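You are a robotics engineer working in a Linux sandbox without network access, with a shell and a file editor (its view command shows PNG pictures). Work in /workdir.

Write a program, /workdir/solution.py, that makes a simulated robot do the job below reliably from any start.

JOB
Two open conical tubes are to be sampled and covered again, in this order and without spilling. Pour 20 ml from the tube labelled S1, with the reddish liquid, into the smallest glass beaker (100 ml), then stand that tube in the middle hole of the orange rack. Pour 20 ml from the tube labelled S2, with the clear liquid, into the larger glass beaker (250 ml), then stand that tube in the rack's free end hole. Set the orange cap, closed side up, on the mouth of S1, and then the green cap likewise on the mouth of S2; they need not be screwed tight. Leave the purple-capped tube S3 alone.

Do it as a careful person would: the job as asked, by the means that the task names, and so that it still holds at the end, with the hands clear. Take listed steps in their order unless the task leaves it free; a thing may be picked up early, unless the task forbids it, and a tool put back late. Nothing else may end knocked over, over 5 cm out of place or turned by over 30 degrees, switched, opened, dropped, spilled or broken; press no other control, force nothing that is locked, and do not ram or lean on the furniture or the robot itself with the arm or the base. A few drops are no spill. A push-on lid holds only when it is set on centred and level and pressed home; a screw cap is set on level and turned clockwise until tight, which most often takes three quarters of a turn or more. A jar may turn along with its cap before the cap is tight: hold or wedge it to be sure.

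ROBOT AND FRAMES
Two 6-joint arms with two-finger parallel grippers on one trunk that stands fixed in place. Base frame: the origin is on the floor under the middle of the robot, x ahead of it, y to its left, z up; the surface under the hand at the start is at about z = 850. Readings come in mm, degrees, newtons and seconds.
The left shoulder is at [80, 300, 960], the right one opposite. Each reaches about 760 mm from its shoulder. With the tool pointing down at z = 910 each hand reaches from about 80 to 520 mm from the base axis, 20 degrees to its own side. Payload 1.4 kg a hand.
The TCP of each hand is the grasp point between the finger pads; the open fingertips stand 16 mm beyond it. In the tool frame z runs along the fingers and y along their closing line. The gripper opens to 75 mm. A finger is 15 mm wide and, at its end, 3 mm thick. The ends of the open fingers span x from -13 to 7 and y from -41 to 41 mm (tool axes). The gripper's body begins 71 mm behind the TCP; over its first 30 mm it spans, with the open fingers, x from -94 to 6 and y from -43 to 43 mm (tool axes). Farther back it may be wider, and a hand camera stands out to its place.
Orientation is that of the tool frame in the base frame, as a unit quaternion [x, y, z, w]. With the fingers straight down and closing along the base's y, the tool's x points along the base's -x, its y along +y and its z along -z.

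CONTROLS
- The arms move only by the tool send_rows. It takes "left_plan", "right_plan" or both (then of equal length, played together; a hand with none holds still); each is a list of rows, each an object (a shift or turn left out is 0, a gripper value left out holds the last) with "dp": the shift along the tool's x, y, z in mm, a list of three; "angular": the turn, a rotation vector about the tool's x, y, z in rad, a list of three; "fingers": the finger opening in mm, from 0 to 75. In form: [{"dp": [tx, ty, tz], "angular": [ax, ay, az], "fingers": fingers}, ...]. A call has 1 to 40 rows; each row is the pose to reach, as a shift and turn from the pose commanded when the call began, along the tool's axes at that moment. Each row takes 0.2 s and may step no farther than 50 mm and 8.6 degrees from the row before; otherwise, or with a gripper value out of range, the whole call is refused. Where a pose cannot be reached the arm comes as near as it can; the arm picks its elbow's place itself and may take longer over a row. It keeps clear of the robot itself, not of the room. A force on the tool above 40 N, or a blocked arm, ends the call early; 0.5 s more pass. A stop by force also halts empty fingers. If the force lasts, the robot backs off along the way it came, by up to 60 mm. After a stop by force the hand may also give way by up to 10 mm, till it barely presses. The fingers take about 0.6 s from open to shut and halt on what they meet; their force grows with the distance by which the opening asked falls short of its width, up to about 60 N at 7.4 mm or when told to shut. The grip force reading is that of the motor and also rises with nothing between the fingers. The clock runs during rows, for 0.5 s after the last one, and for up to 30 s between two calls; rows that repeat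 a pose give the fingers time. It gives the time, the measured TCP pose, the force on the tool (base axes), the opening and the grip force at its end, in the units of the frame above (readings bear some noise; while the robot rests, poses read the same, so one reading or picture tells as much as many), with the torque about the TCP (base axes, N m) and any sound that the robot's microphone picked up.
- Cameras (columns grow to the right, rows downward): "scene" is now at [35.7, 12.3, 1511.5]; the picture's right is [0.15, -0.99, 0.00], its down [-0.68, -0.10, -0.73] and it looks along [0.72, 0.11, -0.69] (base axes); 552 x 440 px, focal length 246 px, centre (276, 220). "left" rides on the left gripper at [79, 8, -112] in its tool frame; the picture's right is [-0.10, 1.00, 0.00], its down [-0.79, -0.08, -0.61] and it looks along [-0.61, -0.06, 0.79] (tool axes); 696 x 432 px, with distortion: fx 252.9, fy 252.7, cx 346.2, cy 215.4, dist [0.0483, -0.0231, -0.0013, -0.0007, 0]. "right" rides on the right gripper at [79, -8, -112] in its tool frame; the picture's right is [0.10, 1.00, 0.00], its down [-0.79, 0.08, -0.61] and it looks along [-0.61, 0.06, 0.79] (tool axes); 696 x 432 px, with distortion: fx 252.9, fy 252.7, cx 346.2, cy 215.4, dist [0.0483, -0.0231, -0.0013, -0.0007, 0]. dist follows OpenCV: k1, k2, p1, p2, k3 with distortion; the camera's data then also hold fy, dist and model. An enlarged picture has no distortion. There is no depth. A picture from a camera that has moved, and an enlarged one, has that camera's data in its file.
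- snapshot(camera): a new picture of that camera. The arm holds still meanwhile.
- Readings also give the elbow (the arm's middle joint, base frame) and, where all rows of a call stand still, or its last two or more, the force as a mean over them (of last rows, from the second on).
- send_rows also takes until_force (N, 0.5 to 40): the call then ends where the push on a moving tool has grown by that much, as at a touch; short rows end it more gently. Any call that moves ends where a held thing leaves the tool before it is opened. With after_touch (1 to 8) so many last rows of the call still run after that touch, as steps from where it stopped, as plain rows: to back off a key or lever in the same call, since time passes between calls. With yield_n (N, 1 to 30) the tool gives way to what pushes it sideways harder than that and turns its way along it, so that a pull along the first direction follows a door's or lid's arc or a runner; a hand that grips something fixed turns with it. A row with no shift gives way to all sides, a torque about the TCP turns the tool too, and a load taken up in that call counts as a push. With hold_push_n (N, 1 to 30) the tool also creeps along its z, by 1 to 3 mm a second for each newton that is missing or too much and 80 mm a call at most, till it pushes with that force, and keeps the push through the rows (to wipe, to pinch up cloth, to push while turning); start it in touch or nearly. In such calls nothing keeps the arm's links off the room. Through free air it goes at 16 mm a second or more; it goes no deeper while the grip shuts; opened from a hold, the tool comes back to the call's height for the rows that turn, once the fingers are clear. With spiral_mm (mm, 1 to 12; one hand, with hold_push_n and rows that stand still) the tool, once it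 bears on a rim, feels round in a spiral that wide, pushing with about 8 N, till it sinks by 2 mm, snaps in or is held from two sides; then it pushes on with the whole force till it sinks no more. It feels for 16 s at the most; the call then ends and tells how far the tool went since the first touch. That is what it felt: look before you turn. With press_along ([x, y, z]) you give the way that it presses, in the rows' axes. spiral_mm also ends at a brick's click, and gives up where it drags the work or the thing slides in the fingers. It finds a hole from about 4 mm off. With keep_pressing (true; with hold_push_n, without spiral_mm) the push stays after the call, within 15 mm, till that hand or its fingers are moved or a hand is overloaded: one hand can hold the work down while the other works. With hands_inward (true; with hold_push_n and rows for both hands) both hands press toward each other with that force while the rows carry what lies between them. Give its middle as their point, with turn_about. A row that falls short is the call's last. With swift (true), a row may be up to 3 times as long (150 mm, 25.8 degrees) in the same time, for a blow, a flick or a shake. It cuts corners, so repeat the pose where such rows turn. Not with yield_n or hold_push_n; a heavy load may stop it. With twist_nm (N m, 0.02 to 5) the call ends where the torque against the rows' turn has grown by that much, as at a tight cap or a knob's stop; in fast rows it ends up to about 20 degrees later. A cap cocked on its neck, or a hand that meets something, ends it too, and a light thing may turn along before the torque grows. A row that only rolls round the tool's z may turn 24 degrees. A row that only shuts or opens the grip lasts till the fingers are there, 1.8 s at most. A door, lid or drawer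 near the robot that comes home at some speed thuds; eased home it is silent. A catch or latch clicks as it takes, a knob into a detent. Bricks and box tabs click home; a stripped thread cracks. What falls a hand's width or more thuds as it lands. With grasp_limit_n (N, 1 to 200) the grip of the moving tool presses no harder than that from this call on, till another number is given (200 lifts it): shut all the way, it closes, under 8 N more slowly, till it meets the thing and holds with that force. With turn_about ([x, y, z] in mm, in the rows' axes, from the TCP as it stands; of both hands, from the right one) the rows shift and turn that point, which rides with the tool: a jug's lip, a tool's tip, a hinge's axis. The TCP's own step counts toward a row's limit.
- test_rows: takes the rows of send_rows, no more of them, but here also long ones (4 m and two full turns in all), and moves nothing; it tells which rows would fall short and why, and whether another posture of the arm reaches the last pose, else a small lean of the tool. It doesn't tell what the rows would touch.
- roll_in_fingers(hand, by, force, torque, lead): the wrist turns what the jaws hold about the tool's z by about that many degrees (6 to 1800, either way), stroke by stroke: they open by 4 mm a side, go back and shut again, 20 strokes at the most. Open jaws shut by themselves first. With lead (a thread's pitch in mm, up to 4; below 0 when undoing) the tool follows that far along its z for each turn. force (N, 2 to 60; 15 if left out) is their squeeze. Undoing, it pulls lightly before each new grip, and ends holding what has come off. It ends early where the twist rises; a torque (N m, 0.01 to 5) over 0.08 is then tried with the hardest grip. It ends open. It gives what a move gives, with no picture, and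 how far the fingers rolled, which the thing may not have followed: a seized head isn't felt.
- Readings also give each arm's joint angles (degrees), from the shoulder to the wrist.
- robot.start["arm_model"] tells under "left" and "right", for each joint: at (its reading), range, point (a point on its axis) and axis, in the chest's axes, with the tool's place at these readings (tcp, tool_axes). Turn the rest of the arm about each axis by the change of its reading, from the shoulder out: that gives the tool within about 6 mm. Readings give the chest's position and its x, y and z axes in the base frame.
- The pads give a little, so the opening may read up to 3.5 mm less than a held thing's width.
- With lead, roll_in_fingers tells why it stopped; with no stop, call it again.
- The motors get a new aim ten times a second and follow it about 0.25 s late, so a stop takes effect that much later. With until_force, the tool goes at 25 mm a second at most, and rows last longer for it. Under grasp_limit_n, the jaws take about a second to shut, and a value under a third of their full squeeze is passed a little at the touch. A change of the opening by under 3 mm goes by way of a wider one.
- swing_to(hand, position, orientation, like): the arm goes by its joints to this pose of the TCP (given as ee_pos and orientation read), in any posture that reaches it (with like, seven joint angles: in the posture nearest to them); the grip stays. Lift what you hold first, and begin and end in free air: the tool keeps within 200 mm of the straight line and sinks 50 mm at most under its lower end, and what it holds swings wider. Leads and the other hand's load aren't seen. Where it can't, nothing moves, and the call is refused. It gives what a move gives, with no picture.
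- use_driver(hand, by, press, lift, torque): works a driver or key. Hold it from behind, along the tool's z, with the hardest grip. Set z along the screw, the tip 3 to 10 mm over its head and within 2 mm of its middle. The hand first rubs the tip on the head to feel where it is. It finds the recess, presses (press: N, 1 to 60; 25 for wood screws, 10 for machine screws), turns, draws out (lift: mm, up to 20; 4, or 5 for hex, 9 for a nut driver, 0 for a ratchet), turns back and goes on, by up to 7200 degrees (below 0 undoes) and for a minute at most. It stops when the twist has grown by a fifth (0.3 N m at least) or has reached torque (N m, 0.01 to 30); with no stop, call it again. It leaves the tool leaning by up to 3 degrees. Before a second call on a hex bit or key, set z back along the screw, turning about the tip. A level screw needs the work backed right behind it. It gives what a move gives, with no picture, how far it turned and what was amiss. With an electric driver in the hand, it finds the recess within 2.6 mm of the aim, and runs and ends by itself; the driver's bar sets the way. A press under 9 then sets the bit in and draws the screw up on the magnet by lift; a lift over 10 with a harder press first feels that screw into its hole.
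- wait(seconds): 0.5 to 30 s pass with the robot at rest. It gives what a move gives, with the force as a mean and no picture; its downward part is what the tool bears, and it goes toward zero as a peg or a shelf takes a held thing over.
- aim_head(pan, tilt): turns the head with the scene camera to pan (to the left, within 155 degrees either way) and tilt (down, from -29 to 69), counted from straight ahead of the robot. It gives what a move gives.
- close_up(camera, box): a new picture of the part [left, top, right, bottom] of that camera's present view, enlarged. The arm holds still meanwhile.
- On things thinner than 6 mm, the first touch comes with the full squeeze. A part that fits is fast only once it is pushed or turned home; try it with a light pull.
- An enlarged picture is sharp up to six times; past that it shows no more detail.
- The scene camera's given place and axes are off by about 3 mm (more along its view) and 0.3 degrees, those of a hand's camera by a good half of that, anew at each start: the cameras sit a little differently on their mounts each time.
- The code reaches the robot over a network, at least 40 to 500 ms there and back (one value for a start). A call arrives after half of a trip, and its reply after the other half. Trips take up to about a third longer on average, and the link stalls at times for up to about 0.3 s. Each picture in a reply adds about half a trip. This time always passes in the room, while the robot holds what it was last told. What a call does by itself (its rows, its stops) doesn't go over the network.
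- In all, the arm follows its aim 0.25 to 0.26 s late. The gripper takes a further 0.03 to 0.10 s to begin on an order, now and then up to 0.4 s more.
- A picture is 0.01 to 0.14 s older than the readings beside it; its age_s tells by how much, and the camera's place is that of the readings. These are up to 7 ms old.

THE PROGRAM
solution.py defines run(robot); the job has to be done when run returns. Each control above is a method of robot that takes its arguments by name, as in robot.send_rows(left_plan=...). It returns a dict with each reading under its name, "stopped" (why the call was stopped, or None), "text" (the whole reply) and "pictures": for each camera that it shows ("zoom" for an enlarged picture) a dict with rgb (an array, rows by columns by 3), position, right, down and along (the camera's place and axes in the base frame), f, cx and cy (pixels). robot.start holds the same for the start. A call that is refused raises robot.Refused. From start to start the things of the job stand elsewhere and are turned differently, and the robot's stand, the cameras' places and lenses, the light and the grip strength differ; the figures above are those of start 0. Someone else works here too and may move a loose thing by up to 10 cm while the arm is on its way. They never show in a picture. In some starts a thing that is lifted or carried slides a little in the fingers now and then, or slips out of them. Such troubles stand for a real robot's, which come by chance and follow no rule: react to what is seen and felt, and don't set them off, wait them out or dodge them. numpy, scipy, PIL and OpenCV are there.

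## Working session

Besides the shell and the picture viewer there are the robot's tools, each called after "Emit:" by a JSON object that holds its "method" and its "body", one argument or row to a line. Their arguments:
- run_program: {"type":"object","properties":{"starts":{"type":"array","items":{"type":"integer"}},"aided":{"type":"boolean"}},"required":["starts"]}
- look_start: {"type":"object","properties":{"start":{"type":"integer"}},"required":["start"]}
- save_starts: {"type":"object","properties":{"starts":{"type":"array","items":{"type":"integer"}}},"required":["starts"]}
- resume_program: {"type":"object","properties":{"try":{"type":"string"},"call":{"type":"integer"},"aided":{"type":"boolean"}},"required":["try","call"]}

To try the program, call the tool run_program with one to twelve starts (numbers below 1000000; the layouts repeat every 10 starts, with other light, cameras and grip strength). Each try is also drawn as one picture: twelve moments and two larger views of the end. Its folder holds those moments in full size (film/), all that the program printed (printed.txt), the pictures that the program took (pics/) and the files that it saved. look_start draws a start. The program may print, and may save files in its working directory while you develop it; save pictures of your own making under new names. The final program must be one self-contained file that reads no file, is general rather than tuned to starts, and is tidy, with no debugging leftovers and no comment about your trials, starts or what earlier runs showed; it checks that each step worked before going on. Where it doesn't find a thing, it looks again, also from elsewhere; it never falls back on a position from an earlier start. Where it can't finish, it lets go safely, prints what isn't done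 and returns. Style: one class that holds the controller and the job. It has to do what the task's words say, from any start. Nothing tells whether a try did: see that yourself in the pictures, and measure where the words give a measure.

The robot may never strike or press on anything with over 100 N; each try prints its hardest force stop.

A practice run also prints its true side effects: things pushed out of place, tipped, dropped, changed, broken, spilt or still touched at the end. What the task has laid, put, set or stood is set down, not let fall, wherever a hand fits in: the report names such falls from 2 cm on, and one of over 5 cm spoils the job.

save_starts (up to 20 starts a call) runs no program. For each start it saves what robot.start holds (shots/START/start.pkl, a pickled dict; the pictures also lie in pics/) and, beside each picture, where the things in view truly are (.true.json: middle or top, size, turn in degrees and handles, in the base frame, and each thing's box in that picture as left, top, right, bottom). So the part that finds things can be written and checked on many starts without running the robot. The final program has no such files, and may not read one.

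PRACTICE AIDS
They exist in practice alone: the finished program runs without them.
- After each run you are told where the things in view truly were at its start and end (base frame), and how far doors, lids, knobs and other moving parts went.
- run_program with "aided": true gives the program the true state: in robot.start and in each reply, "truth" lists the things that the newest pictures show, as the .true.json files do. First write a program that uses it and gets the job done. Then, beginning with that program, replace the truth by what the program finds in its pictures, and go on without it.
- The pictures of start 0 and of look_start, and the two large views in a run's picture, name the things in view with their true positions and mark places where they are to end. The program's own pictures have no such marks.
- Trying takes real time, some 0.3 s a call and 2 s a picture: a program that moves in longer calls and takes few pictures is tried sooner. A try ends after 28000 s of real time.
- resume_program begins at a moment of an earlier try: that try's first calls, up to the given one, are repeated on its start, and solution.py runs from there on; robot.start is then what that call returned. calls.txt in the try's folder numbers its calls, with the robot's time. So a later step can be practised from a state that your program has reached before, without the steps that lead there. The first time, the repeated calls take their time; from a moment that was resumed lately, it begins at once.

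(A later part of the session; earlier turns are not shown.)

```bash
cd /workdir && cat dev/p5_job.py
```

```text
    # ------------------------------------------------------------ picking up

    def pick_up(self, name):
        """Takes a thing from the bench and gives the hand that has it."""
        doubted = np.full(3, np.inf)
        for _ in range(6):
            self.survey(name)
            point = place(self.loose[name])
            worth, hand, grip, tool = self.plan_pick(name, point)
            if worth < -2:
                raise Trouble(f"there is no room to take {name}")
            sure, doubted = np.linalg.norm(point - doubted) < 3, point
            tool = self.close_in(hand, name, grip, tool, sure)
            if tool is not None and self.take(hand, name, grip, tool):
                return hand
            self.park(hand)
        raise Trouble(f"{name} could not be picked up")

    def close_in(self, hand, name, grip, tool, sure):
        """Brings the open fingers down round a thing, guided by their camera. Gives the pose aimed at.

        Gives None if the thing is no longer seen there, unless the head's camera has made sure of it.
        """
        peek = self.plan_peek(hand, place(self.loose[name]) * [1, 1, 0] + BENCH * Z, yaw_of(tool))
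        self.move(hand, raised(peek), fingers=grip.opening)
        self.move(hand, peek, 20)
        view = self.spot(hand, name, tool @ grip.hold, grip.ways, 12, 0.6)
        if view:
            tool = view.found @ inverse(grip.hold)
            self.seen[name].append(view)
        elif not sure:
            return None
        self.move(hand, raised(tool, grip.travel), 20)
        for height in grip.looks:
            self.move(hand, shifted(tool, height * Z), 14)
            thing = tool @ grip.hold
            view = self.spot(hand, name, thing, SHIFT, 5, 0.5)
            if view:
                tool = thing @ pose(grip.trust * place(inverse(thing) @ view.found)) @ inverse(grip.hold)
            elif not sure:
                return None
        self.move(hand, tool, 6)
        self.settle(hand, tool)
        return tool

    def take(self, hand, name, grip, tool):
        """Shuts the fingers on a thing and lifts it. Tells whether it was between them."""
        arm = self.arms[hand]
        meant = self.tool(hand) @ grip.hold
        standing = pose(place(tool @ grip.hold), upright(meant)[:3, :3])
        arm.hold, arm.grip = grip.hold @ from_step(to_step(inverse(meant) @ standing) * UNPINCHED), grip
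        self.set_fingers(hand, 0, grasp_limit_n=grip.force)
        self.set_fingers(hand, None)
        if not self.holds(hand, name):
            self.set_fingers(hand, grip.opening)
            return False
        arm.load = name
        if name in self.loose:
            arm.origin = place(self.loose.pop(name))
        self.move(hand, shifted(self.tool(hand), 12 * Z), 3)
        self.rise(hand, 12)
        return True

    def let_go(self, hand):
        """Opens the fingers by stages, so that neither takes the thing along, and goes up."""
        arm = self.arms[hand]
        width, arm.load = 2 * SHAPES[arm.load].radius, None
        for more in (4, 10, RELEASE):
            self.set_fingers(hand, width + more)
        self.rise(hand, 10)

    def put_back(self, hand):
        """Stands what a hand holds where it was taken from."""
        arm = self.arms[hand]
        worth, tool = self.plan_reach(hand, arm.origin, arm.hold, 2 * SHAPES[arm.load].radius + RELEASE, [])
        if worth < -2:
            raise Trouble(f"there is no room to put {arm.load} back")
        self.move(hand, raised(tool, arm.grip.travel), 20)
        self.move(hand, shifted(tool, 15 * Z), 12)
        self.move(hand, tool, 3)
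        self.let_go(hand)
        self.park(hand)

    def take_anew(self, hand, mm):
        """Puts a tube back, to be picked up again, if it has slid in the fingers by more than so much."""
        if change(self.arms[hand].grip.hold, self.arms[hand].hold) > mm:
            self.put_back(hand)
            raise Slipped("the tube keeps sliding in the fingers")

    def check_hold(self, hand):
        """Sees how the tube now sits in the fingers. Gives the hand's pictures, each with the tube's pose as found.

        The hand's camera has it before the bare bench at two leans, and the head's camera sees it from the side.
        """
        arm, side, views = self.arms[hand], SIDE[hand], []
        aside, mount = place(self.rack)[1] + 335 * side, self.mount(hand, arm.errors)
        self.rise(hand)
        for camera, y, z, yaw, pitch in ((hand, aside, TRAVEL, 0, 54), (hand, aside, TRAVEL - 35, 0, 75),
                                         ("scene", 0.75 * aside, TRAVEL, -20 * side, 56)):
            self.move(hand, pose((400, y, z), heading(yaw, pitch)), 20)
            tube = self.tool(hand) @ arm.hold
            views.append(self.look(camera, extent(TUBE_ENDS, tube), 0.3))
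        swing, plain = fit_swing(views.pop(), tube)
        hold, score = fit_foot([SimpleNamespace(**{**vars(view), "frame": mount}) for view in views], arm.hold @ swing)
        if min(score, plain) < 0.4:
            raise Trouble(f"{arm.load} is not to be made out between the fingers")
        arm.hold = hold
        for view in views:
            view.found = view.frame @ inverse(mount) @ hold
        return views

    # ------------------------------------------------------------ pouring

    def tip(self, hand, way, start, stop, step):
        tilts = np.linspace(start, stop, 2 + int(abs(stop - start) / step))[1:]
        self.follow(hand, pouring_poses(self.arms[hand].hold, *way, tilts))

    def lean_over(self, hand, beaker, way):
        """Brings the tube, tipped short of running, over a beaker that is seen to be there. Gives the way of pouring."""
        arm, doubted = self.arms[hand], np.full(3, np.inf)
        for _ in range(5):
            fresh, sure = way is None, False
            if fresh:
                self.park(hand)
                self.survey(beaker)
                worth, way = self.plan_pour(hand, arm.load, beaker, arm.hold)
                self.take_anew(hand, 16 if worth > 4 else 5)
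                if worth < -12:
                    raise Trouble(f"there is no room to pour into the {beaker}")
                sure, doubted = np.linalg.norm(place(self.loose[beaker]) - doubted) < 3, place(self.loose[beaker])
            self.move(hand, pouring_poses(arm.hold, *way, [0])[0], 20)
            self.tip(hand, way, 0, READY_TILT, 4)
            foot = pose(way[0] * [1, 1, 0] + BENCH * Z)
            view = self.spot(hand, beaker, foot, SLIDE, 12 if fresh else 4, 0.15)
            if view and fresh:
                return way[0] + place(view.found) - place(foot), *way[1:]
            if view or sure:
                return way
            self.tip(hand, way, READY_TILT, 0, 4)
            way = None
        raise Trouble(f"the {beaker} does not stay in place")

    def pour(self, hand, way, brim, end):
        """Tips the tube slowly past its brim to the tilt end and lets it run out. Gives the tool's pose there."""
        self.tip(hand, way, READY_TILT, brim - 3, 2)
        self.tip(hand, way, brim - 3, end, 0.4)
        self.reading = self.robot.wait(seconds=2.5)
        reached = self.tool(hand)
        self.tip(hand, way, end, 0, 4)
        return reached

    def volume(self, name, views, least, most):
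        """The ml that pictures show in a tube, counted as if its bore went down to its foot."""
        level, plain = liquid_level(views, name == "S1", least / ML_PER_MM, most / ML_PER_MM)
        if plain < 0.15:
            raise Trouble(f"the level in {name} is not to be read")
        return level * ML_PER_MM

    def dispense(self, hand, beaker):
        """Pours part of the dose, reads the level, and pours the rest with what that has shown of the tube's brim."""
        arm = self.arms[hand]
        name, way, bias = arm.load, None, 0
        if name not in self.full:
            self.full[name] = self.left[name] = self.volume(name, self.seen[name], 30, 55)
        self.check_hold(hand)
        for _ in range(8):
            before, hold = self.left[name], arm.hold
            missing, brim = DOSE - (self.full[name] - before), brim_tilt(before) + bias
            if missing < 1.8:
                print(f"{DOSE - missing:.1f} ml of {name} are in the {beaker}.")
                return
            way = self.lean_over(hand, beaker, way)
            portion = missing - 8.5 if missing > 13.5 else missing
            tool = self.pour(hand, way, brim, brim + max(portion / ML_PER_DEGREE, CLING))
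            self.left[name] = self.volume(name, self.check_hold(hand), 11, before + 1)
            # A tube that has swung in the fingers ran out at a tilt between those that its two holds give.
            least, most = sorted(lean(tool @ held) - brim_tilt(self.left[name]) for held in (hold, arm.hold))
            bias = np.clip(bias, least, most) if before - self.left[name] > 1 else max(bias, least - CLING + 0.6)
            if change(hold, arm.hold) > 4 or not self.reaches(hand, pouring_poses(arm.hold, *way, TILTS), 1):
                way = None
        raise Trouble(f"too little runs out of {name}")

    # ------------------------------------------------------------ setting down, watched by both hands

    def rack_views(self, around):
        """Enlarged pictures from both hands, with the cameras' poses taken from the rack; None if it has moved."""
        views = {}
        for hand in SIDE:
            wide = self.look(hand)
            fit = fit_rack(wide, self.rack, [6, 6, 3, 0.7, 0.7, 1.5], 14)
            if not fit or np.linalg.norm(place(fit.frame) - place(self.rack)) > 12:
                return None
            views[hand] = self.look(hand, around)
            views[hand].frame = self.rack @ inverse(fit.frame) @ wide.frame
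        return views

    def opening(self, name, tube):
        """Where a tube enters its hole or, once it stands there, where its mouth is."""
        return carry(tube, (TUBE_HEIGHT if name in self.racked else RACK_TOP - RACK_FLOOR) * Z)

    def see_load(self, hand, name):
        """How far the load's foot is from the opening for the tube name; None if something is not where it should be."""
        arm, tube = self.arms[hand], self.hole(name)
        shape = SHAPES[arm.load]
        views = self.rack_views(np.vstack([extent(shape, self.tool(hand) @ arm.hold), carry(tube, 45 * Z)]))
        if not views:
            return None
        own = views[hand].frame @ inverse(self.mount(hand, arm.errors))
        frame, score = fit_held(views.values(), shape, own @ arm.hold)
        if name in self.racked:
            tube, plain = home_in(views.values(), TUBE_TOP, tube, SLIDE, 4)
            score = min(score, plain)
        if score < 0.3:
            return None
        arm.hold = inverse(own) @ frame
        return place(frame) - self.opening(name, tube)

    def tool_for(self, hand, point, entry=np.eye(4)):
        """The tool's pose, facing as it does now, that has its load upright on a point, or so much off that."""
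        hold = self.arms[hand].hold
        return pose(point, upright(self.tool(hand) @ hold)[:3, :3]) @ entry @ inverse(hold)

    def line_up(self, hand, name, depth):
        """Brings the load over the opening for the tube name, facing so that there is room to go some depth lower.

        Gives the opening's place, or None if something is not where it should be.
        """
        arm, other = self.arms[hand], OTHER[hand]
        goal, entry = self.opening(name, self.hole(name)), arm.grip.entry
        worth, tool = self.plan_reach(hand, goal, arm.hold, 2 * SHAPES[arm.load].radius + RELEASE, [name],
                                      entry, depth, -SIDE[hand] * np.arange(-25, 41, 5.0))
        if worth < -2:
            raise Trouble(f"there is no room to set {arm.load} down")
        self.move(hand, raised(tool, arm.grip.travel), 20)
        self.move(other, self.plan_watch(other, goal, yaw_of(tool) + 90 * SIDE[hand]), fingers=75)
        for look, height in enumerate((23, 0, 0, 0, 0)):
            tool = self.tool_for(hand, goal + height * Z, entry)
            if look < 2:
                self.move(hand, tool, 8)
            if look > 0:
                self.settle(hand, tool, place(arm.hold), 0.55)
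            miss = self.see_load(hand, name)
            if miss is None:
                return None
            goal = place(self.tool(hand) @ arm.hold) - miss
            off = place(self.tool_for(hand, goal, entry) @ arm.hold) - goal - miss
            if look > 0 and np.linalg.norm(off[:2]) < 0.7 + 0.15 * look:
                break
        return goal

    def height_over(self, hand, point):
        return place(self.tool(hand) @ self.arms[hand].hold)[2] - point[2]

    def hook(self, hand, opening):
        """Dips the tilted load's low edge past the rim of an opening, draws it into line, and levels it."""
        arm = self.arms[hand]
        self.dip(hand, place(arm.hold), self.height_over(hand, opening) + 0.4 * arm.grip.sink)
        self.move(hand, self.tool_for(hand, opening, pose((0.7, 0, -0.4 * arm.grip.sink), arm.grip.entry[:3, :3])), 0.7)
        self.move(hand, self.tool_for(hand, opening - arm.grip.sink * Z), 1, 1.5)

    def lower_tube(self, hand, name):
        """Lowers a tube into its hole, to the floor or as far as the fingertips allow. Tells whether it went in."""
        def depth():
            return min(RACK_TOP - RACK_FLOOR + 1, carry(inverse(self.arms[hand].hold), FINGERTIP)[2] - 1.5)

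        hole = self.line_up(hand, name, depth() - 3)
        if hole is None:
            return False
        self.hook(hand, hole)
        if self.height_over(hand, hole) > -4:
            return False
        self.move(hand, self.tool_for(hand, hole - depth() * Z), 5)
        return self.height_over(hand, hole) < 5 - depth()

    def lower_cap(self, hand, name):
        """Lowers a cap over a tube's rim. Tells whether it is seen to have gone on."""
        for _ in range(4):
            mouth = self.line_up(hand, name, 3)
            if mouth is None:
                return False
            self.hook(hand, mouth)
            miss = self.see_load(hand, name)
            if self.height_over(hand, mouth) < -1 if miss is None else miss[2] < -0.7:
                return True
            self.rise(hand, 5)
        return False

    def withdraw(self, hand):
        self.rise(hand, 8)
        self.park(OTHER[hand])
        self.park(hand)

    def inspect(self, name, shape, frame):
        """Sees with both hands how a thing that has been let go sits at a tube's hole. Gives its pose, or None."""
        for hand in SIDE:
            self.move(hand, self.plan_watch(hand, place(frame), -45 * SIDE[hand]), 20, fingers=75)
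        views = self.rack_views(np.vstack([extent(shape, frame), carry(self.hole(name), 45 * Z)]))
        for hand in SIDE:
            self.park(hand)
        found, score = home_in(views.values(), shape, frame, FREE, 4) if views else (None, 0)
        return found if score > 0.3 else None

    def stand_in_rack(self, hand, name):
        for _ in range(5):
            self.survey()
            self.take_anew(hand, 16)
            if self.lower_tube(hand, name):
                break
            self.withdraw(hand)
            self.check_hold(hand)
        else:
            raise Trouble(f"{name} does not go into the rack")
        self.let_go(hand)
        self.racked.add(name)
        self.withdraw(hand)
        self.find_rack()
        if self.inspect(name, TUBE_TOP, self.hole(name)) is None:
            raise Trouble(f"{name} is not seen standing in the rack")

    def cover(self, hand, name):
        cap, grip = self.arms[hand].load, self.arms[hand].grip
        for _ in range(5):
            if not self.lower_cap(hand, name):
                self.withdraw(hand)
                self.survey()
                continue
            self.let_go(hand)
            self.withdraw(hand)
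            self.find_rack()
            mouth = self.opening(name, self.hole(name))
            found = self.inspect(name, SHAPES[cap], pose(mouth - 4 * Z))
            if found is None:
                raise Slipped(f"the {cap} does not stay on {name}")
            miss = place(found) - mouth
            if np.linalg.norm(miss[:2]) < 4.5 and miss[2] < -1.5 and lean(found) < 8:
                self.capped[cap] = name
                return
            _, tool = self.plan_reach(hand, place(found), grip.hold, grip.opening, [name])
            self.move(hand, raised(tool, grip.travel), fingers=grip.opening)
            self.move(hand, tool, 5)
            self.settle(hand, tool)
            if not self.take(hand, cap, grip, tool):
                break
        raise Trouble(f"the {cap} does not go onto {name}")

    # ------------------------------------------------------------ the job

    def get_ready(self):
        for hand in SIDE:
            self.move(hand, shifted(self.tool(hand), 70 * Z))
            self.move(hand, pose((345, 340 * SIDE[hand], TRAVEL), heading(0, 56)))
        self.reading = self.robot.aim_head(pan=0, tilt=48)
        self.find_rack()
        for hand in SIDE:
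            self.calibrate(hand)

    def with_load(self, name, action, target):
        """Does something with a thing in the hand, which is picked up first, and again if it slips away."""
        for left in (3, 2, 1, 0):
            try:
                return action(next((hand for hand in SIDE if self.arms[hand].load == name), None) or self.pick_up(name), target)
            except Slipped:
                if not left:
                    raise
                for hand in SIDE:
                    self.park(hand)

    def give_up(self):
        """Puts back what a hand still holds, and takes the hands out of the way."""
        for hand, arm in self.arms.items():
            try:
                self.park(hand)
                if arm.load:
                    self.put_back(hand)
            except (Trouble, self.robot.Refused) as trouble:
                print(f"The {hand} hand stays where it is: {trouble}.")

    def run(self):
        steps = [("pour 20 ml from S1 into the small beaker", "S1", self.dispense, "small beaker"),
                 ("stand S1 in the middle hole", "S1", self.stand_in_rack, "S1"),
                 ("pour 20 ml from S2 into the large beaker", "S2", self.dispense, "large beaker"),
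                 ("stand S2 in the free end hole", "S2", self.stand_in_rack, "S2"),
                 ("set the orange cap on S1", "orange cap", self.cover, "S1"),
                 ("set the green cap on S2", "green cap", self.cover, "S2")]
        try:
            self.get_ready()
            while steps:
                self.with_load(*steps[0][1:])
                steps.pop(0)
            print("Both tubes are sampled, in the rack and covered.")
        except (Trouble, self.robot.Refused) as trouble:
            self.give_up()
            print(f"Stopped: {trouble}. Not done: {'; '.join(step[0] for step in steps)}.")


def run(robot):
    Job(robot).run()
```

```bash
cd /workdir && cat dev/p1_geom.py dev/p2_vision.py
```

```text
from types import SimpleNamespace

import cv2
import numpy as np
from scipy.ndimage import gaussian_filter1d
from scipy.spatial.transform import Rotation
from scipy.stats import theilslopes

X, Y, Z = np.eye(3)
BENCH = 850.0
WORK_AREA = np.array([[300.0, -420.0], [790.0, 420.0]])
SIDE, OTHER = {"left": 1, "right": -1}, {"left": "right", "right": "left"}

# The arm. Joint angles are in degrees and counted for both arms as for the right one.
PAN, SHOULDER, PITCH, YAW, ROLL = 0, 1, 3, 4, 5
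JOINT_MIN = np.array([-140, -88, 2, -88, 2, -118.0])
JOINT_MAX = np.array([140, 118, 175, 88, 178, 118.0])
UPPER_ARM, FOREARM, WRIST = 264.0, np.array([245.0, 0, 60]), 74.0
TCP_FROM_WRIST = np.array([44.0, 0, 166.3])
TOOL_AHEAD = np.array([[0, 0, 1], [0, 1, 0], [-1, 0, 0.0]])
FRICTION = np.array([0.25, 0.6, 0.55, 0.35, 0.3, 0.3])
BACKLASH = np.array([0.13, 0.035, 0.01, 0.01, 0.09, 0.02])


# ---------------------------------------------------------------- poses (4 x 4 matrices)

def unit(v):
    return v / (np.linalg.norm(v, axis=-1, keepdims=True) + 1e-12)


def turn(axis, degrees):
    """Rotation matrices about one axis."""
    vectors = np.radians(np.asarray(degrees, float))[..., None] * unit(np.asarray(axis, float))
    return Rotation.from_rotvec(vectors.reshape(-1, 3)).as_matrix().reshape(vectors.shape + (3,))


def pose(position=(0, 0, 0), rotation=np.eye(3)):
    position, rotation = np.asarray(position, float), np.asarray(rotation, float)
    result = np.zeros(np.broadcast_shapes(position.shape[:-1], rotation.shape[:-2]) + (4, 4))
    result[..., :3, :3], result[..., :3, 3], result[..., 3, 3] = rotation, position, 1
    return result


def place(frame):
    return frame[..., :3, 3]


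def inverse(frame):
    return np.linalg.inv(frame)


def carry(frame, points):
    """Points given in a frame, in the axes that the frame is given in."""
    return np.asarray(points, float) @ np.swapaxes(frame[..., :3, :3], -1, -2) + (
        place(frame) if frame.ndim == 2 else place(frame)[..., None, :])


def shifted(frame, shift):
    return pose(shift) @ frame


def from_step(step):
    """The pose for a shift in mm and a rotation vector in degrees."""
    return pose(step[..., :3], Rotation.from_rotvec(np.radians(step[..., 3:])).as_matrix())


def to_step(frame):
    return np.concatenate([place(frame), np.degrees(Rotation.from_matrix(frame[..., :3, :3]).as_rotvec())], -1)


def upright(frame):
    """The same pose, turned by as little as makes its z point up."""
    return pose(place(frame), Rotation.align_vectors([Z], [frame[:3, 2]])[0].as_matrix() @ frame[:3, :3])


def lean(frame):
    return np.degrees(np.arccos(min(1, frame[2, 2])))


def heading(yaw, pitch, roll=0.0):
    """Tool orientation with the fingers turned left by yaw and down by pitch."""
    return turn(Z, yaw) @ turn(Y, pitch) @ turn(X, roll) @ TOOL_AHEAD


def yaw_of(tool):
    return np.degrees(np.arctan2(tool[..., 1, 2], tool[..., 0, 2]))


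def between(start, end, mm, degrees):
    """Poses on the straight way from start to end, eased at both ends, in steps no longer than given."""
    shift = place(end) - place(start)
    spin = to_step(inverse(start) @ end)[3:]
    steps = max(np.linalg.norm(shift) / mm, np.linalg.norm(spin) / degrees)
    count = int(np.ceil(steps)) + (2 if steps > 1.5 else 0)
    speed = np.minimum(1, np.minimum(np.arange(count) + 0.5, np.arange(count)[::-1] + 0.5) / 2) if count else np.ones(1)
    share = (np.cumsum(speed) / speed.sum())[:, None]
    return pose(place(start) + share * shift,
                start[:3, :3] @ Rotation.from_rotvec(np.radians(share * spin)).as_matrix())


# ---------------------------------------------------------------- kinematics

def arm_base(hand):
    return np.array([60.0, 300.0 * SIDE[hand], 960.0])


def tool_pose(hand, q):
    q = np.asarray(q, float)
    axes = turn(Z, q[..., 0])
    point = arm_base(hand) + 20 * axes[..., 0]
    axes = axes @ turn(Y, q[..., 1])
    point = point + UPPER_ARM * axes[..., 2]
    axes = axes @ turn(Y, q[..., 2] - 90)
    point = point + axes @ FOREARM
    axes = axes @ turn(Y, q[..., 3])
    point = point + WRIST * axes[..., 0]
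    axes = axes @ turn(Z, 90 - q[..., 4]) @ turn(X, q[..., 5]) @ TOOL_AHEAD
    return pose(point + axes @ TCP_FROM_WRIST, axes)


def joint_angles(hand, tool):
    """The elbow-up joint angles for tool poses; not a number where they are too far away."""
    wrist = place(tool) - tool[..., :3, :3] @ TCP_FROM_WRIST - arm_base(hand)
    pan = np.arctan2(wrist[..., 1], wrist[..., 0])
    axes = turn(Z, -np.degrees(pan)) @ tool[..., :3, :3] @ TOOL_AHEAD.T
    yaw = np.arcsin(np.clip(axes[..., 1, 0], -1, 1))
    pitch = np.arctan2(-axes[..., 2, 0], axes[..., 0, 0])
    roll = np.arctan2(-axes[..., 1, 2], axes[..., 1, 1])
    out = np.hypot(wrist[..., 0], wrist[..., 1]) - 20 - WRIST * np.cos(pitch)
    up = wrist[..., 2] + WRIST * np.sin(pitch)
    forearm = np.linalg.norm(FOREARM)
    cosine = (out ** 2 + up ** 2 - UPPER_ARM ** 2 - forearm ** 2) / (2 * UPPER_ARM * forearm)
    bend = np.arccos(np.where(np.abs(cosine) < 1, cosine, np.nan))
    shoulder = np.arctan2(out, up) - np.arctan2(forearm * np.sin(bend), UPPER_ARM + forearm * np.cos(bend))
    elbow = bend + np.arctan2(FOREARM[2], FOREARM[0])
    return np.degrees(np.stack([pan, shoulder, elbow, pitch - shoulder - elbow + np.pi / 2, np.pi / 2 - yaw, roll], -1))


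def joint_room(q):
    """Degrees left to the nearest joint limit or to the stretched elbow."""
    room = np.minimum(q - JOINT_MIN, JOINT_MAX - q).min(-1)
    return np.nan_to_num(np.minimum(room, (q[..., 2] - 22) / 4), nan=-90)


def sag(q):
    """How far the joints give under the arm's weight, beyond what their motors read."""
    upper, fore, wrist = np.radians([q[..., 1], q[..., 1] + q[..., 2] - 90, q[..., 1] + q[..., 2] + q[..., 3] - 90])
    give = np.zeros(q.shape)
    give[..., 1] = 0.43 * np.sin(upper) + 0.24 * np.cos(fore)
    give[..., 3] = 0.55 * np.cos(wrist)
    return give


# ---------------------------------------------------------------- pictures

def make_view(picture, bench=None):
    """A picture with its camera: frame has the picture's right, down and along as its axes."""
    left, _, right = np.linalg.svd(np.column_stack([picture["right"], picture["down"], picture["along"]]))
    rgb = picture["rgb"].astype(np.float32)
    return SimpleNamespace(
        rgb=rgb, bench=bench_colour(rgb) if bench is None else bench, blurs={},
        frame=pose(picture["position"], left @ right), focal=np.array([picture["f"], picture.get("fy", picture["f"])]),
        centre=np.array([picture["cx"], picture["cy"]]) - 0.5, distortion=np.array(picture.get("dist", np.zeros(5)), float))


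def bench_colour(rgb):
    hue, saturation, value = np.moveaxis(cv2.cvtColor(rgb / 255, cv2.COLOR_RGB2HSV), -1, 0)
    beige = (hue > 20) & (hue < 110) & (saturation > 0.08) & (saturation < 0.45) & (value > 0.45)
    return np.median(rgb[beige] if beige.any() else rgb.reshape(-1, 3), 0)


def blurred(view, blur):
    """The logarithm of a picture's colours relative to the bench's, blurred."""
    if blur not in view.blurs:
        view.blurs[blur] = np.log((cv2.GaussianBlur(view.rgb, (0, 0), blur) + 10) / (view.bench + 10))
    return view.blurs[blur]


def project(view, points):
    local = (np.asarray(points, float) - place(view.frame)) @ view.frame[:3, :3]
    depth = np.maximum(local[..., 2], 1e-3)
    x, y = np.clip(local[..., 0] / depth, -1.8, 1.8), np.clip(local[..., 1] / depth, -1.3, 1.3)
    if view.distortion.any():
        k1, k2, p1, p2, k3 = view.distortion
        r2 = x * x + y * y
        gain = 1 + r2 * (k1 + r2 * (k2 + r2 * k3))
        x, y = x * gain + 2 * p1 * x * y + p2 * (r2 + 2 * x * x), y * gain + p1 * (r2 + 2 * y * y) + 2 * p2 * x * y
    return np.stack([x, y], -1) * view.focal + view.centre


def rays(view, pixels):
    flat = (np.asarray(pixels, float) - view.centre) / view.focal
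    if view.distortion.any():
        flat = cv2.undistortPoints(flat.reshape(-1, 1, 2), np.eye(3), view.distortion).reshape(flat.shape)
    return unit(np.concatenate([flat, np.ones(flat.shape[:-1] + (1,))], -1) @ view.frame[:3, :3].T)


def at_height(view, pixels, height):
    """Where the sight lines of pixels meet a level plane."""
    lines = rays(view, pixels)
    return place(view.frame) + lines * ((height - place(view.frame)[2]) / np.minimum(lines[..., 2:], -1e-3))


def in_view(view, pixels, margin=3):
    return ((pixels > margin) & (pixels < np.array(view.rgb.shape[1::-1]) - 1 - margin)).all(-1)


def sample(image, pixels):
    grid = np.ascontiguousarray(pixels.reshape(-1, pixels.shape[-2], 2), np.float32)
    values = cv2.remap(image, grid, None, cv2.INTER_LINEAR, borderMode=cv2.BORDER_REPLICATE)
    return values.reshape(pixels.shape[:-1] + image.shape[2:])


def joined(curves):
    return tuple(np.concatenate(part) for part in zip(*curves))


def box(low, high):
    return np.array([(x, y, z) for x in (low[0], high[0]) for y in (low[1], high[1]) for z in (low[2], high[2])], float)


# ---------------------------------------------------------------- the rack, which also serves as a gauge

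RACK_HOLES = np.array([-84.0, -42, 0, 42, 84])
HOLES = {"S3": RACK_HOLES[0], "S1": RACK_HOLES[2], "S2": RACK_HOLES[4]}
RACK_TOP, RACK_UNDER, RACK_FLOOR, HOLE_RADIUS = 54.3, 50.1, 3.8, 15.5
RACK_BOARDS = [((-36, -110, 0), (36, 110, RACK_FLOOR)), ((-30, -110, 0), (30, -106, RACK_TOP)),
               ((-30, 106, 0), (30, 110, RACK_TOP)), ((-30, -110, RACK_UNDER), (30, 110, RACK_TOP))]


def orange(colours):
    """How orange colours are that are given relative to the bench's."""
    return colours[..., 0] - colours[..., 2]


def rack_edges():
    """Points on the rack's edges, and the edges' directions there."""
    def line(start, end, spacing):
        run = np.subtract(end, start)
        count = int(np.linalg.norm(run) / spacing)
        return start + run * ((np.arange(count) + 0.5) / count)[:, None], np.tile(unit(run), (count, 1))

    out = turn(Z, np.arange(0, 360, 15)) @ X
    curves = [(HOLE_RADIUS * out + [0, hole, z], np.cross(Z, out)) for hole in RACK_HOLES for z in (RACK_UNDER, RACK_TOP)]
    for s in (-1, 1):
        curves += [line((s * x, -108, z), (s * x, 108, z), 5)
                   for x, z in ((36, 0), (36, RACK_FLOOR), (30, RACK_UNDER), (30, RACK_TOP))]
        curves += [line((s * 30, y, 6), (s * 30, y, 48), 4) for y in (-110, -106, 106, 110)]
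        curves += [line((-x, s * 110, z), (x, s * 110, z), 4) for x, z in ((34, 0), (28, RACK_TOP))]
    return joined(curves)


def hits_rack(eye, lines):
    hit = []
    for low, high in RACK_BOARDS:
        a, b = (low - eye) / (lines + 1e-12), (high - eye) / (lines + 1e-12)
        enter, leave = np.minimum(a, b).max(-1), np.maximum(a, b).min(-1)
        hit.append((enter < leave) & (enter > 0))
    ends = [eye + lines * along[..., None] for along in (enter, leave)]
    for hole in RACK_HOLES:
        hit[-1] &= ~np.all([np.hypot(end[..., 0], end[..., 1] - hole) < HOLE_RADIUS for end in ends], 0)
    return np.any(hit, 0)


def rack_outline(view, frame):
    """The edge points that lie on the rack's outline in a view, their pixels and outward normals there."""
    eye = carry(inverse(frame), place(view.frame))
    points, tangents = rack_edges()
    pixels = project(view, carry(frame, points))
    normals = unit(project(view, carry(frame, points + 0.2 * tangents)) - pixels)[:, ::-1] * [1, -1]
    scale = view.focal[0] / np.linalg.norm(eye - points, axis=1, keepdims=True)
    hit = [hits_rack(eye, rays(view, pixels + mm * scale * normals) @ frame[:3, :3]) for mm in (-1.8, -0.35, 0.35, 1.8)]
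    keep = (hit[0] == hit[1]) & (hit[2] == hit[3]) & (hit[1] != hit[2]) & in_view(view, pixels)
    keep &= (carry(frame, points) - place(view.frame)) @ view.frame[:3, 2] > 20
    return points[keep], pixels[keep], (normals * np.where(hit[1], 1, -1)[:, None])[keep]


def orange_edges(view, pixels, normals, reach):
    """How far along each normal orange gives way to a pale background, and whether it does."""
    offsets = np.arange(-reach - 4, reach + 4.01, 0.5)
    profiles = sample(view.rgb, pixels[:, None] + normals[:, None] * offsets[:, None]) / view.bench
    beyond = profiles[:, np.minimum(np.arange(len(offsets)) + 6, len(offsets) - 1)]
    fall = -gaussian_filter1d(orange(profiles), 1.5, axis=1, order=1) * ((orange(beyond) < 0.25) & (beyond[..., 1] > 0.42))
    best = 8 + fall[:, 8:-8].argmax(1)
    before, peak, after = (fall[np.arange(len(best)), best + k] for k in (-1, 0, 1))
    fine = np.clip(0.5 * (before - after) / np.minimum(before - 2 * peak + after, -1e-8), -1, 1)
    return offsets[best] + 0.5 * fine, (peak > 0.025) & (before <= peak) & (after <= peak)


def fit_rack(view, guess, spread, reach):
    """Moves the rack from a guessed pose until its outline lies on the picture's edges.

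    spread is the guess's uncertainty in the rack's axes (mm, degrees), reach the first search width
    in pixels. Gives the pose and the weight of the evidence for it, or None if the rack is not there.
    """
    frame, prior = guess, np.diag(1 / np.array(spread, float) ** 2)
    for width in np.geomspace(reach, 2, 6).round():
        points, pixels, normals = rack_outline(view, frame)
        if len(points) < 30:
            return None
        offsets, found = orange_edges(view, pixels, normals, width)
        points, normals, targets = points[found], normals[found], (pixels + normals * offsets[:, None])[found]
        for _ in range(3):
            miss, *nudged = (((project(view, carry(frame @ from_step(step), points)) - targets) * normals).sum(1)
                             for step in 0.01 * np.eye(7, 6, -1))
            slopes = (np.array(nudged) - miss).T / 0.01
            weighted = slopes.T / (1 + (4 * miss / width) ** 2) / (0.3 * width) ** 2
            pull = weighted @ miss + prior @ to_step(inverse(guess) @ frame)
            frame = frame @ from_step(-np.linalg.solve(weighted @ slopes + prior, pull))
    count = int((np.abs(miss) < 0.6 + view.focal[0] / 700).sum())
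    fit = SimpleNamespace(frame=frame, weight=weighted @ slopes, count=count, share=count / len(found))
    return fit if count >= 30 and fit.share >= 0.3 else None


def swivel_onto_rack(view, frame, degrees):
    """The rack's pose after the swivel about the camera that best lays it on the orange in the picture."""
    points, _, normals = rack_outline(view, frame)
    if not len(points):
        return frame
    mask = cv2.GaussianBlur((orange(view.rgb / view.bench) > 0.4).astype(np.float32), (0, 0), 2.5)
    steps = np.arange(-degrees, degrees + 0.1, 0.8)
    turns = np.stack(np.meshgrid(steps, steps, steps[::4]), -1).reshape(-1, 3)
    frames = view.frame @ from_step(np.hstack([0 * turns, turns])) @ inverse(view.frame) @ frame
    pixels = project(view, carry(frames, points))
    return frames[(sample(mask, pixels - 3 * normals) - sample(mask, pixels + 3 * normals)).sum(1).argmax()]


def rough_rack(view):
    """The pose of the largest orange patch on the bench, with its y along the patch, or None."""
    mask = (orange(view.rgb / view.bench) > 0.5).astype(np.uint8)
    _, labels = cv2.connectedComponents(cv2.morphologyEx(mask, cv2.MORPH_CLOSE, np.ones((3, 3))))
    spots = at_height(view, np.argwhere(mask)[:, ::-1], BENCH + 0.7 * RACK_TOP)[:, :2] if mask.any() else np.zeros((0, 2))
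    labels = labels[mask > 0] * ((spots > WORK_AREA[0]) & (spots < WORK_AREA[1])).all(1)
    if np.count_nonzero(labels) < 100:
        return None
    middle, size, angle = cv2.minAreaRect(spots[labels == np.bincount(labels[labels > 0]).argmax()].astype(np.float32))
    return pose((*middle, BENCH), turn(Z, angle + 90 * (size[0] > size[1])))
```

```bash
cd /workdir && cat dev/p2c_glass.py dev/p2b_plan.py
```

```text
# ---------------------------------------------------------------- finding round things

TUBE_RADIUS, TUBE_HEIGHT, BORE, CONE_TOP = 14.0, 113.0, 13.2, 16.6
CAP_RADIUS, CAP_HEIGHT = 17.4, 11.6

# Ways in which a thing's pose is searched: shifts in mm and turns in degrees, in its own axes.
SLIDE, SHIFT, FREE = np.eye(6)[:2], np.eye(6)[:3], np.eye(6)[:5]
UNPINCHED = np.array([1, 0, 1, 0, 1, 0])      # the ways that two pads, which close along y, leave open


def arc(eye, radius, height, first, last, count, up):
    """Points, tangents and outward directions on a ring, between two angles counted from the eye's side."""
    angles = np.arctan2(eye[1], eye[0]) + np.radians(np.linspace(first, last, count))
    out = np.column_stack([np.cos(angles), np.sin(angles), np.zeros(count)])
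    return radius * out + height * Z, np.cross(Z, out), np.tile(up * Z, (count, 1))


def sides(eye, radius, low, high, count):
    """The same for the two lines along which a cylinder turns away from the eye."""
    spread = np.degrees(np.arccos(min(1, radius / np.hypot(eye[0], eye[1]))))
    feet = np.repeat(arc(eye, radius, 0, -spread, spread, 2, 0)[0], count, 0)
    return feet + np.tile(np.linspace(low, high, count), 2)[:, None] * Z, np.tile(Z, (2 * count, 1)), unit(feet)


def end_arc(eye, radius, height, count, up):
    """The half of a cylinder's upper (up is 1) or lower (-1) edge that lies on its outline."""
    return arc(eye, radius, height, *((100, 260) if up * (eye[2] - height) > 0 else (-80, 80)), count, up)


def cylinder(eye, radius, height, count):
    """The outline of a cylinder, with about count points on each of its four parts."""
    return joined([end_arc(eye, radius, height, count, 1), end_arc(eye, radius, 0, count, -1),
                   sides(eye, radius, 1, height - 1, int(np.clip(count * height / (3 * radius), 4, count)))])


def plastic_contrast(inside, _on, outside):
    return ((inside - outside) @ np.array([[-1, 0], [0, -1.6], [1, 1]], np.float32)).max(-1) / 0.08


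def glass_contrast(inside, on, outside):
    return (np.minimum(inside, outside) - on).mean(-1) / 0.04


def redness(colours):
    return colours[..., 0] - colours[..., 1]


def tube_shape(red):
    def body(colours):
        return redness(colours) > 0.3 if red else (redness(colours) < 0.1) & (colours[..., 2] - colours[..., 0] > 0.05)

    def edges(eye):
        return joined([cylinder(eye, TUBE_RADIUS, TUBE_HEIGHT, 18), arc(eye, BORE, CONE_TOP, -70, 70, 14 * red, -1)])

    return SimpleNamespace(radius=TUBE_RADIUS, height=TUBE_HEIGHT, contrast=plastic_contrast, edges=edges,
                           body=body, body_heights=(20, 28))


def cap_shape(tint):
    tint = np.array(tint, np.float32)
    return SimpleNamespace(radius=CAP_RADIUS, height=CAP_HEIGHT, body_heights=(6, 11), body=lambda colours: colours @ tint > 0.45,
                           contrast=lambda inside, _on, outside: (inside - outside) @ tint / 0.5,
                           edges=lambda eye: cylinder(eye, CAP_RADIUS, CAP_HEIGHT, 22))


def beaker_shape(radius, height):
    return SimpleNamespace(radius=radius + 1, height=height, contrast=glass_contrast, body_heights=(1.1 * height, 1.3 * height),
                           body=lambda colours: (np.ptp(colours, axis=-1) < 0.2) & (colours[..., 1] > -0.6),
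                           edges=lambda eye: arc(eye, radius, height, -115, 115, 50, 1))


SHAPES = {"S1": tube_shape(True), "S2": tube_shape(False),
          "small beaker": beaker_shape(26.4, 70.5), "large beaker": beaker_shape(36.4, 95.5),
          "orange cap": cap_shape((1.2, -0.6, -0.6)), "green cap": cap_shape((-1, 1, 0))}
PURPLE_CAP = cap_shape((0, -1, 1))

# What is plain to see of a tube in the rack, and of one between the fingers.
TUBE_TOP = SimpleNamespace(radius=TUBE_RADIUS, height=TUBE_HEIGHT, contrast=plastic_contrast,
                           edges=lambda eye: sides(eye, TUBE_RADIUS, 60, TUBE_HEIGHT - 6, 24))
TUBE_ENDS = SimpleNamespace(radius=TUBE_RADIUS, height=TUBE_HEIGHT, contrast=plastic_contrast, edges=lambda eye: joined([
    sides(eye, TUBE_RADIUS, 1, 15, 16), sides(eye, TUBE_RADIUS, 19, 42, 10), sides(eye, BORE, 19, 42, 10),
    end_arc(eye, TUBE_RADIUS, 0, 20, -1), end_arc(eye, BORE, CONE_TOP, 8, -1), end_arc(eye, TUBE_RADIUS, TUBE_HEIGHT, 8, 1)]))
TUBE_ENDS.lacks = SimpleNamespace(contrast=plastic_contrast, edges=lambda eye: sides(eye, TUBE_RADIUS, -15, -6, 8))


def extent(shape, frame):
    return carry(frame, box((-shape.radius, -shape.radius, 0), (shape.radius, shape.radius, shape.height)))


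def match(view, shape, frames, mm):
    """For each pose of a shape, how well the picture bears it out to within some mm, up to 1."""
    eye = carry(inverse(frames[len(frames) // 2]), place(view.frame))
    blur = round(float(np.clip(max(mm, 0.25) * view.focal[0] / np.linalg.norm(eye), 0.9, 8)), 1)
    points, tangents, outward = shape.edges(eye)
    pixels, ahead, beyond = (project(view, carry(frames, points + 0.1 * way)) for way in (0, tangents, outward))
    normals = unit(ahead - pixels)[..., ::-1] * [1, -1]
    normals *= np.sign((normals * (beyond - pixels)).sum(-1, keepdims=True)) * 1.5 * blur
    evidence = np.tanh(shape.contrast(*(sample(blurred(view, blur), pixels + k * normals) for k in (-1, 0, 1))))
    against = match(view, shape.lacks, frames, mm) if hasattr(shape, "lacks") else 0
    return (np.maximum(evidence, -0.3) * in_view(view, pixels)).mean(-1) - 0.4 * against


def home_in(views, shape, frame, ways, reach):
    """Searches round a pose along some ways (steps of about 1 mm), coarsely first. Gives the best pose and its match."""
    step = max(reach / {2: 12, 3: 6}.get(len(ways), 2), 0.4)
    while True:
        offsets = np.arange(-round(reach / step), round(reach / step) + 1) * step
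        frames = frame @ from_step(np.stack(np.meshgrid(*[offsets] * len(ways)), -1).reshape(-1, len(ways)) @ ways)
        scores = np.mean([match(view, shape, frames, 0.6 * step) for view in views], 0)
        frame = frames[scores.argmax()]
        if step < 0.1:
            return frame, scores.max()
        reach, step = (1.4 if len(ways) < 4 else 0.8) * step, (0.5 if len(ways) < 4 else 0.8) * step


def fit_held(views, shape, frame):
    """The same for a thing between the fingers, where it may have slid or swung about their closing line."""
    swing = np.array([-np.radians(0.6 * shape.height), 0, 0, 0, 1, 0])
    moved, _ = home_in(views, shape, frame, np.array([0.6 * FREE[0], FREE[2], swing]), 14)
    stayed, moved = (home_in(views, shape, guess, np.vstack([FREE[:3], 0.4 * FREE[3], swing]), 2) for guess in (frame, moved))
    return moved if moved[1] > stayed[1] + 0.02 else stayed


def sight_ways(view, tube):
    """Ways of shifting a tube as a camera sees its foot: along the tube, along the line of sight, and across both."""
    sight = unit(carry(inverse(tube), place(view.frame)) - 10 * Z)
    across = unit(np.cross(sight, Z))
    return np.array([np.cross(sight, across), sight, across]) @ SHIFT


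def fit_foot(views, tube):
    """The pose of a tube, turned as given, that pictures from one camera show between the fingers, and its match."""
    ways = sight_ways(views[0], tube)
    tube, _ = home_in(views, TUBE_ENDS, tube, ways[:2] * [[1], [0.7]], 18)
    return home_in(views, TUBE_ENDS, tube, ways * [[0.5], [1.4], [0.5]], 4)


def centre_tube(view, tube):
    """Shifts a tube, and swings it about its y, onto the line midway between its sides, from its foot to the fingers."""
    across = unit(np.cross(carry(inverse(tube), place(view.frame)), Z))
    heights, offsets = np.arange(2.0, 52), np.arange(-19, 19.01, 0.1)
    rows = sample(blurred(view, 0.9), project(view, carry(tube, heights[:, None, None] * Z + offsets[:, None] * across)))
    edges = []
    for inward in (rows[:, :190], rows[:, :-191:-1]):
        plastic = plastic_contrast(inward, None, inward[:, :20].mean(1, keepdims=True))
        edges.append((plastic > np.minimum(0.8, 0.5 * plastic[:, 30:75].max(1, keepdims=True))).argmax(1))
    slope, shift = theilslopes(0.05 * (edges[0] - edges[1]), heights)[:2]
    return tube @ pose(shift * across, turn(Y, np.degrees(slope) / across[0]))


def fit_swing(view, tube):
    """How a picture from aside shows a tube to have swung about its y, the fingers' closing line, and its match."""
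    found, _ = home_in([view], TUBE_ENDS, tube, np.vstack([sight_ways(view, tube)[[0, 2]], 0.7 * FREE[4]]), 16)
    found = centre_tube(view, centre_tube(view, found))
    return pose(rotation=(inverse(tube) @ found)[:3, :3]), match(view, TUBE_ENDS, found[None], 0.4)[0]


def search(view, shape, taken):
    """The best place for a shape standing on the bench, of those that are not taken, and its match."""
    spots = np.mgrid[slice(*WORK_AREA[:, 0], 4), slice(*WORK_AREA[:, 1], 4), BENCH:BENCH + 1].reshape(3, -1).T
    spots = spots[in_view(view, project(view, spots + 0.7 * shape.height * Z), 10) & ~taken(spots)]
    if not len(spots):
        return pose(), 0.0
    spots = spots[np.argsort(np.linalg.norm(place(view.frame) - spots, axis=1))]
    away = place(view.frame) - spots
    frames = pose(spots, turn(Z, np.degrees(np.arctan2(away[:, 1], away[:, 0]))))
    body = np.vstack([arc(X, 0.9 * shape.radius, z, -40, 40, 5, 0)[0] for z in shape.body_heights])
    coloured = 0.25 + 0.75 * shape.body(sample(blurred(view, 1), project(view, carry(frames, body)))).mean(-1)
    scores = coloured * np.concatenate([match(view, shape, part, 2) for part in np.array_split(frames, 1 + len(frames) // 1000)])
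    best = [(*home_in([view], shape, pose(spots[i]), SLIDE, 4), coloured[i]) for i in np.argsort(scores)[-6:]]
    return max(((frame, score * colour) for frame, score, colour in best), key=lambda found: found[1])


def liquid_level(views, red, low, high):
    """The height on a tube's axis of the liquid's surface, and how plain it is. Each view has the tube's pose as found.

    The edge of the surface is an oval: in clear liquid it is darker within, in red liquid it is redder below.
    """
    def contrast(inside, _on, outside):
        if red:
            return (np.maximum(redness(inside), 0.05) - np.maximum(redness(outside), 0.05)) / 0.12
        return (outside - inside)[..., 1] / 0.12

    levels, scores = np.arange(low, high, 0.1), 0
    for view in views:
        out = turn(Z, np.arange(0, 360, 5)) @ X
        out -= np.outer(out @ view.found[2, :3] / view.found[2, 2], Z)
        edges = BORE * out, np.roll(out, 1, 0) - np.roll(out, -1, 0), 0 * out + Z if red else out
        oval = SimpleNamespace(edges=lambda _eye: edges, contrast=contrast)
        scores += match(view, oval, view.found @ pose(levels[:, None] * Z), 0.5) / len(views)
    return levels[scores.argmax()], scores.max()


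# ---------------------------------------------------------------- room for the arm

CLEAR, GRIP_HEIGHT = BENCH + 143, 72.0
TRAVEL = CLEAR + GRIP_HEIGHT
FINGERTIP, RELEASE = np.array([7.0, 0, 16]), 18.0


def raised(tool, height=TRAVEL):
    return shifted(tool, (height - place(tool)[..., 2:]) * Z)


def hand_balls(hand, opening):
    """Balls (x, y, z, radius, in the tool frame) that cover the fingers, the gripper and its camera."""
    balls = [(x, y, -80, 10) for x in np.linspace(-86, -2, 6) for y in np.linspace(-33, 33, 5)]
    balls += [(-44, 0, z, 31) for z in (-105, -135)] + [(-84, 0, -102, 16), (79, 8 * SIDE[hand], -112, 19)]
    balls += [(x, 6 * SIDE[hand], -122, 12) for x in (0, 20, 40, 58)]
    for s in (-1, 1):
        for z, thick in ((13, 2), (2, 3.5), (-10, 6), (-23, 8.5), (-36, 11), (-50, 13), (-64, 13)):
            far = -78 if z < -55 else -8 + 0.65 * (z - 16) + thick / 2
            balls += [(x, s * (opening / 2 + thick + (16 - z) / 25), z, thick + 1)
                      for x in np.linspace(far, 7 - thick, 2 + int(-far / 14))]
    return np.array(balls, float)


def tube_balls():
    return np.array([(0, 0, z, TUBE_RADIUS + 1) for z in np.linspace(8, TUBE_HEIGHT - 7, 9)])


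def arm_balls(hand, tools, q):
    """Middles and radii of balls that cover the wrist and the forearm."""
    wrist = place(tools) - tools[..., :3, :3] @ TCP_FROM_WRIST
    pan, upper, pitch = (np.radians(a)[..., None] for a in (q[..., 0], q[..., 1], q[..., 1:4].sum(-1) - 90))
    out = np.cos(pan) * X + np.sin(pan) * Y
    joint = wrist - WRIST * (np.cos(pitch) * out - np.sin(pitch) * Z)
    motor = wrist + 45 * (np.sin(pitch) * out + np.cos(pitch) * Z)
    elbow = arm_base(hand) + 20 * out + UPPER_ARM * (np.sin(upper) * out + np.cos(upper) * Z)
    middles = [wrist, motor, (wrist + joint) / 2] + [joint + share * (elbow - joint) for share in (0, 0.2, 0.4, 0.6)]
    return np.stack(middles, -2), np.array([40, 42, 45, 52, 50, 50, 50.0])


def gaps(points, posts, rack):
    """The distance from points to the nearest of the rack and some upright cylinders (x, y, radius, top)."""
    def outside(parts):
        return np.linalg.norm(np.maximum(parts, 0), axis=-1) + np.minimum(parts.max(-1), 0)

    local = (points - place(rack)) @ rack[:3, :3]
    nearest = outside(np.abs(local) - [33, 110, RACK_TOP])
    for x, y, radius, top in posts:
        across = np.hypot(points[..., 0] - x, points[..., 1] - y) - radius
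        nearest = np.minimum(nearest, outside(np.stack([across, points[..., 2] - top], -1)))
    return nearest


def held_at(pitch, point, height):
    """The pose in the tool frame of an upright thing whose axis passes a point of the fingers at some height."""
    return inverse(pose(height * Z - heading(0, pitch) @ point, heading(0, pitch)))


# How things are taken: the hold, the opening, the squeeze, the ways in which they are searched from above, the heights
# at which the hand looks again on its way down, how far it trusts those looks (ahead, aside, up), and the height at
# which it carries them. entry is their pose over the opening that they are set in or on: the fit is close, so they
# come with one edge low, which hooks the rim; they are level again when they have sunk by sink.
# The first grip of each list is the usual one. The others serve where a thing is far off or hemmed in.
TUBE_GRIPS = [SimpleNamespace(hold=held_at(pitch, (-3, 0, 0), GRIP_HEIGHT), opening=opening, force=55, ways=SLIDE,
                              looks=(0,), trust=np.array([0.25, 1, 0.25]), travel=TRAVEL,
                              entry=pose((-2.2, 0, 6), turn(Y, 8)), sink=9)
              for pitch, opening in ((28, 70), (28, 50), (20, 50))]
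CAP_GRIPS = [SimpleNamespace(hold=held_at(pitch, (4.9, 0, 17.3), 2.2), opening=opening, force=15, ways=SHIFT,
                             looks=(25, 6), trust=np.ones(3), travel=CLEAR + 20,
                             entry=pose((-2.6, 0, 7), turn(Y, -10)), sink=5)
             for pitch, opening in ((58, 64), (66, 50), (50, 50))]

# Pouring. The liquid clings to the lip, so it only starts to run some way past the tilt at which it stops.
DOSE, ML_PER_MM, ML_PER_DEGREE, CLING = 20.0, np.pi * BORE ** 2 / 1000, 2.3, 1.4
READY_TILT, TILTS = 56, (0, 15, 30, 42, 52, 60, 66, 72, 78, 83, 88)


def brim_tilt(volume):
    """The tilt at which a tube stops running with so many ml left in it."""
    return 91.2 - volume / ML_PER_DEGREE


def change(before, after):
    """How far, in mm, the ends of a tube have moved between two poses."""
    ends = [0 * Z, TUBE_HEIGHT * Z]
    return np.linalg.norm(carry(after, ends) - carry(before, ends), axis=1).max()


def pouring_poses(hold, spot, retreat, yaw, side, tilts):
    """Tool poses that tilt a held tube, with its lip over a spot and the fingers' heading at yaw.

    side is the direction round the tube, from its x, in which it is tipped. Short of the tilt at which pouring
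    can begin the lip is away from the spot, up to the whole retreat when the tube is upright.
    """
    tilts = np.asarray(tilts, float)
    out = turn(Z, side) @ X
    tipped = turn(np.cross(Z, out), tilts)
    fingers = tipped @ hold[2, :3]
    tipped = turn(Z, yaw - np.degrees(np.arctan2(fingers[:, 1], fingers[:, 0]))) @ tipped
    away = np.cos(np.radians(np.minimum(tilts / 66, 1) * 90))[:, None] ** 2 * retreat
    lip = TUBE_RADIUS * out + TUBE_HEIGHT * Z
    flow = unit((tipped @ (out + Z)) * [1, 1, 0])
    return pose(spot + away - 5 * flow - tipped @ lip, tipped) @ inverse(hold)


def stream_gap(hand, hold, side):
    """How near to the fingers the stream runs when a held tube is tipped to that side."""
    out = turn(Z, side) @ X
    down = np.sin(np.radians(78)) * out - np.cos(np.radians(78)) * Z
    stream = carry(hold, TUBE_RADIUS * out + TUBE_HEIGHT * Z + np.arange(0, 60, 3)[:, None] * down)
    balls = hand_balls(hand, 2 * TUBE_RADIUS)
    return (np.linalg.norm(stream[:, None] - balls[:, :3], axis=-1) - balls[:, 3]).min()
```

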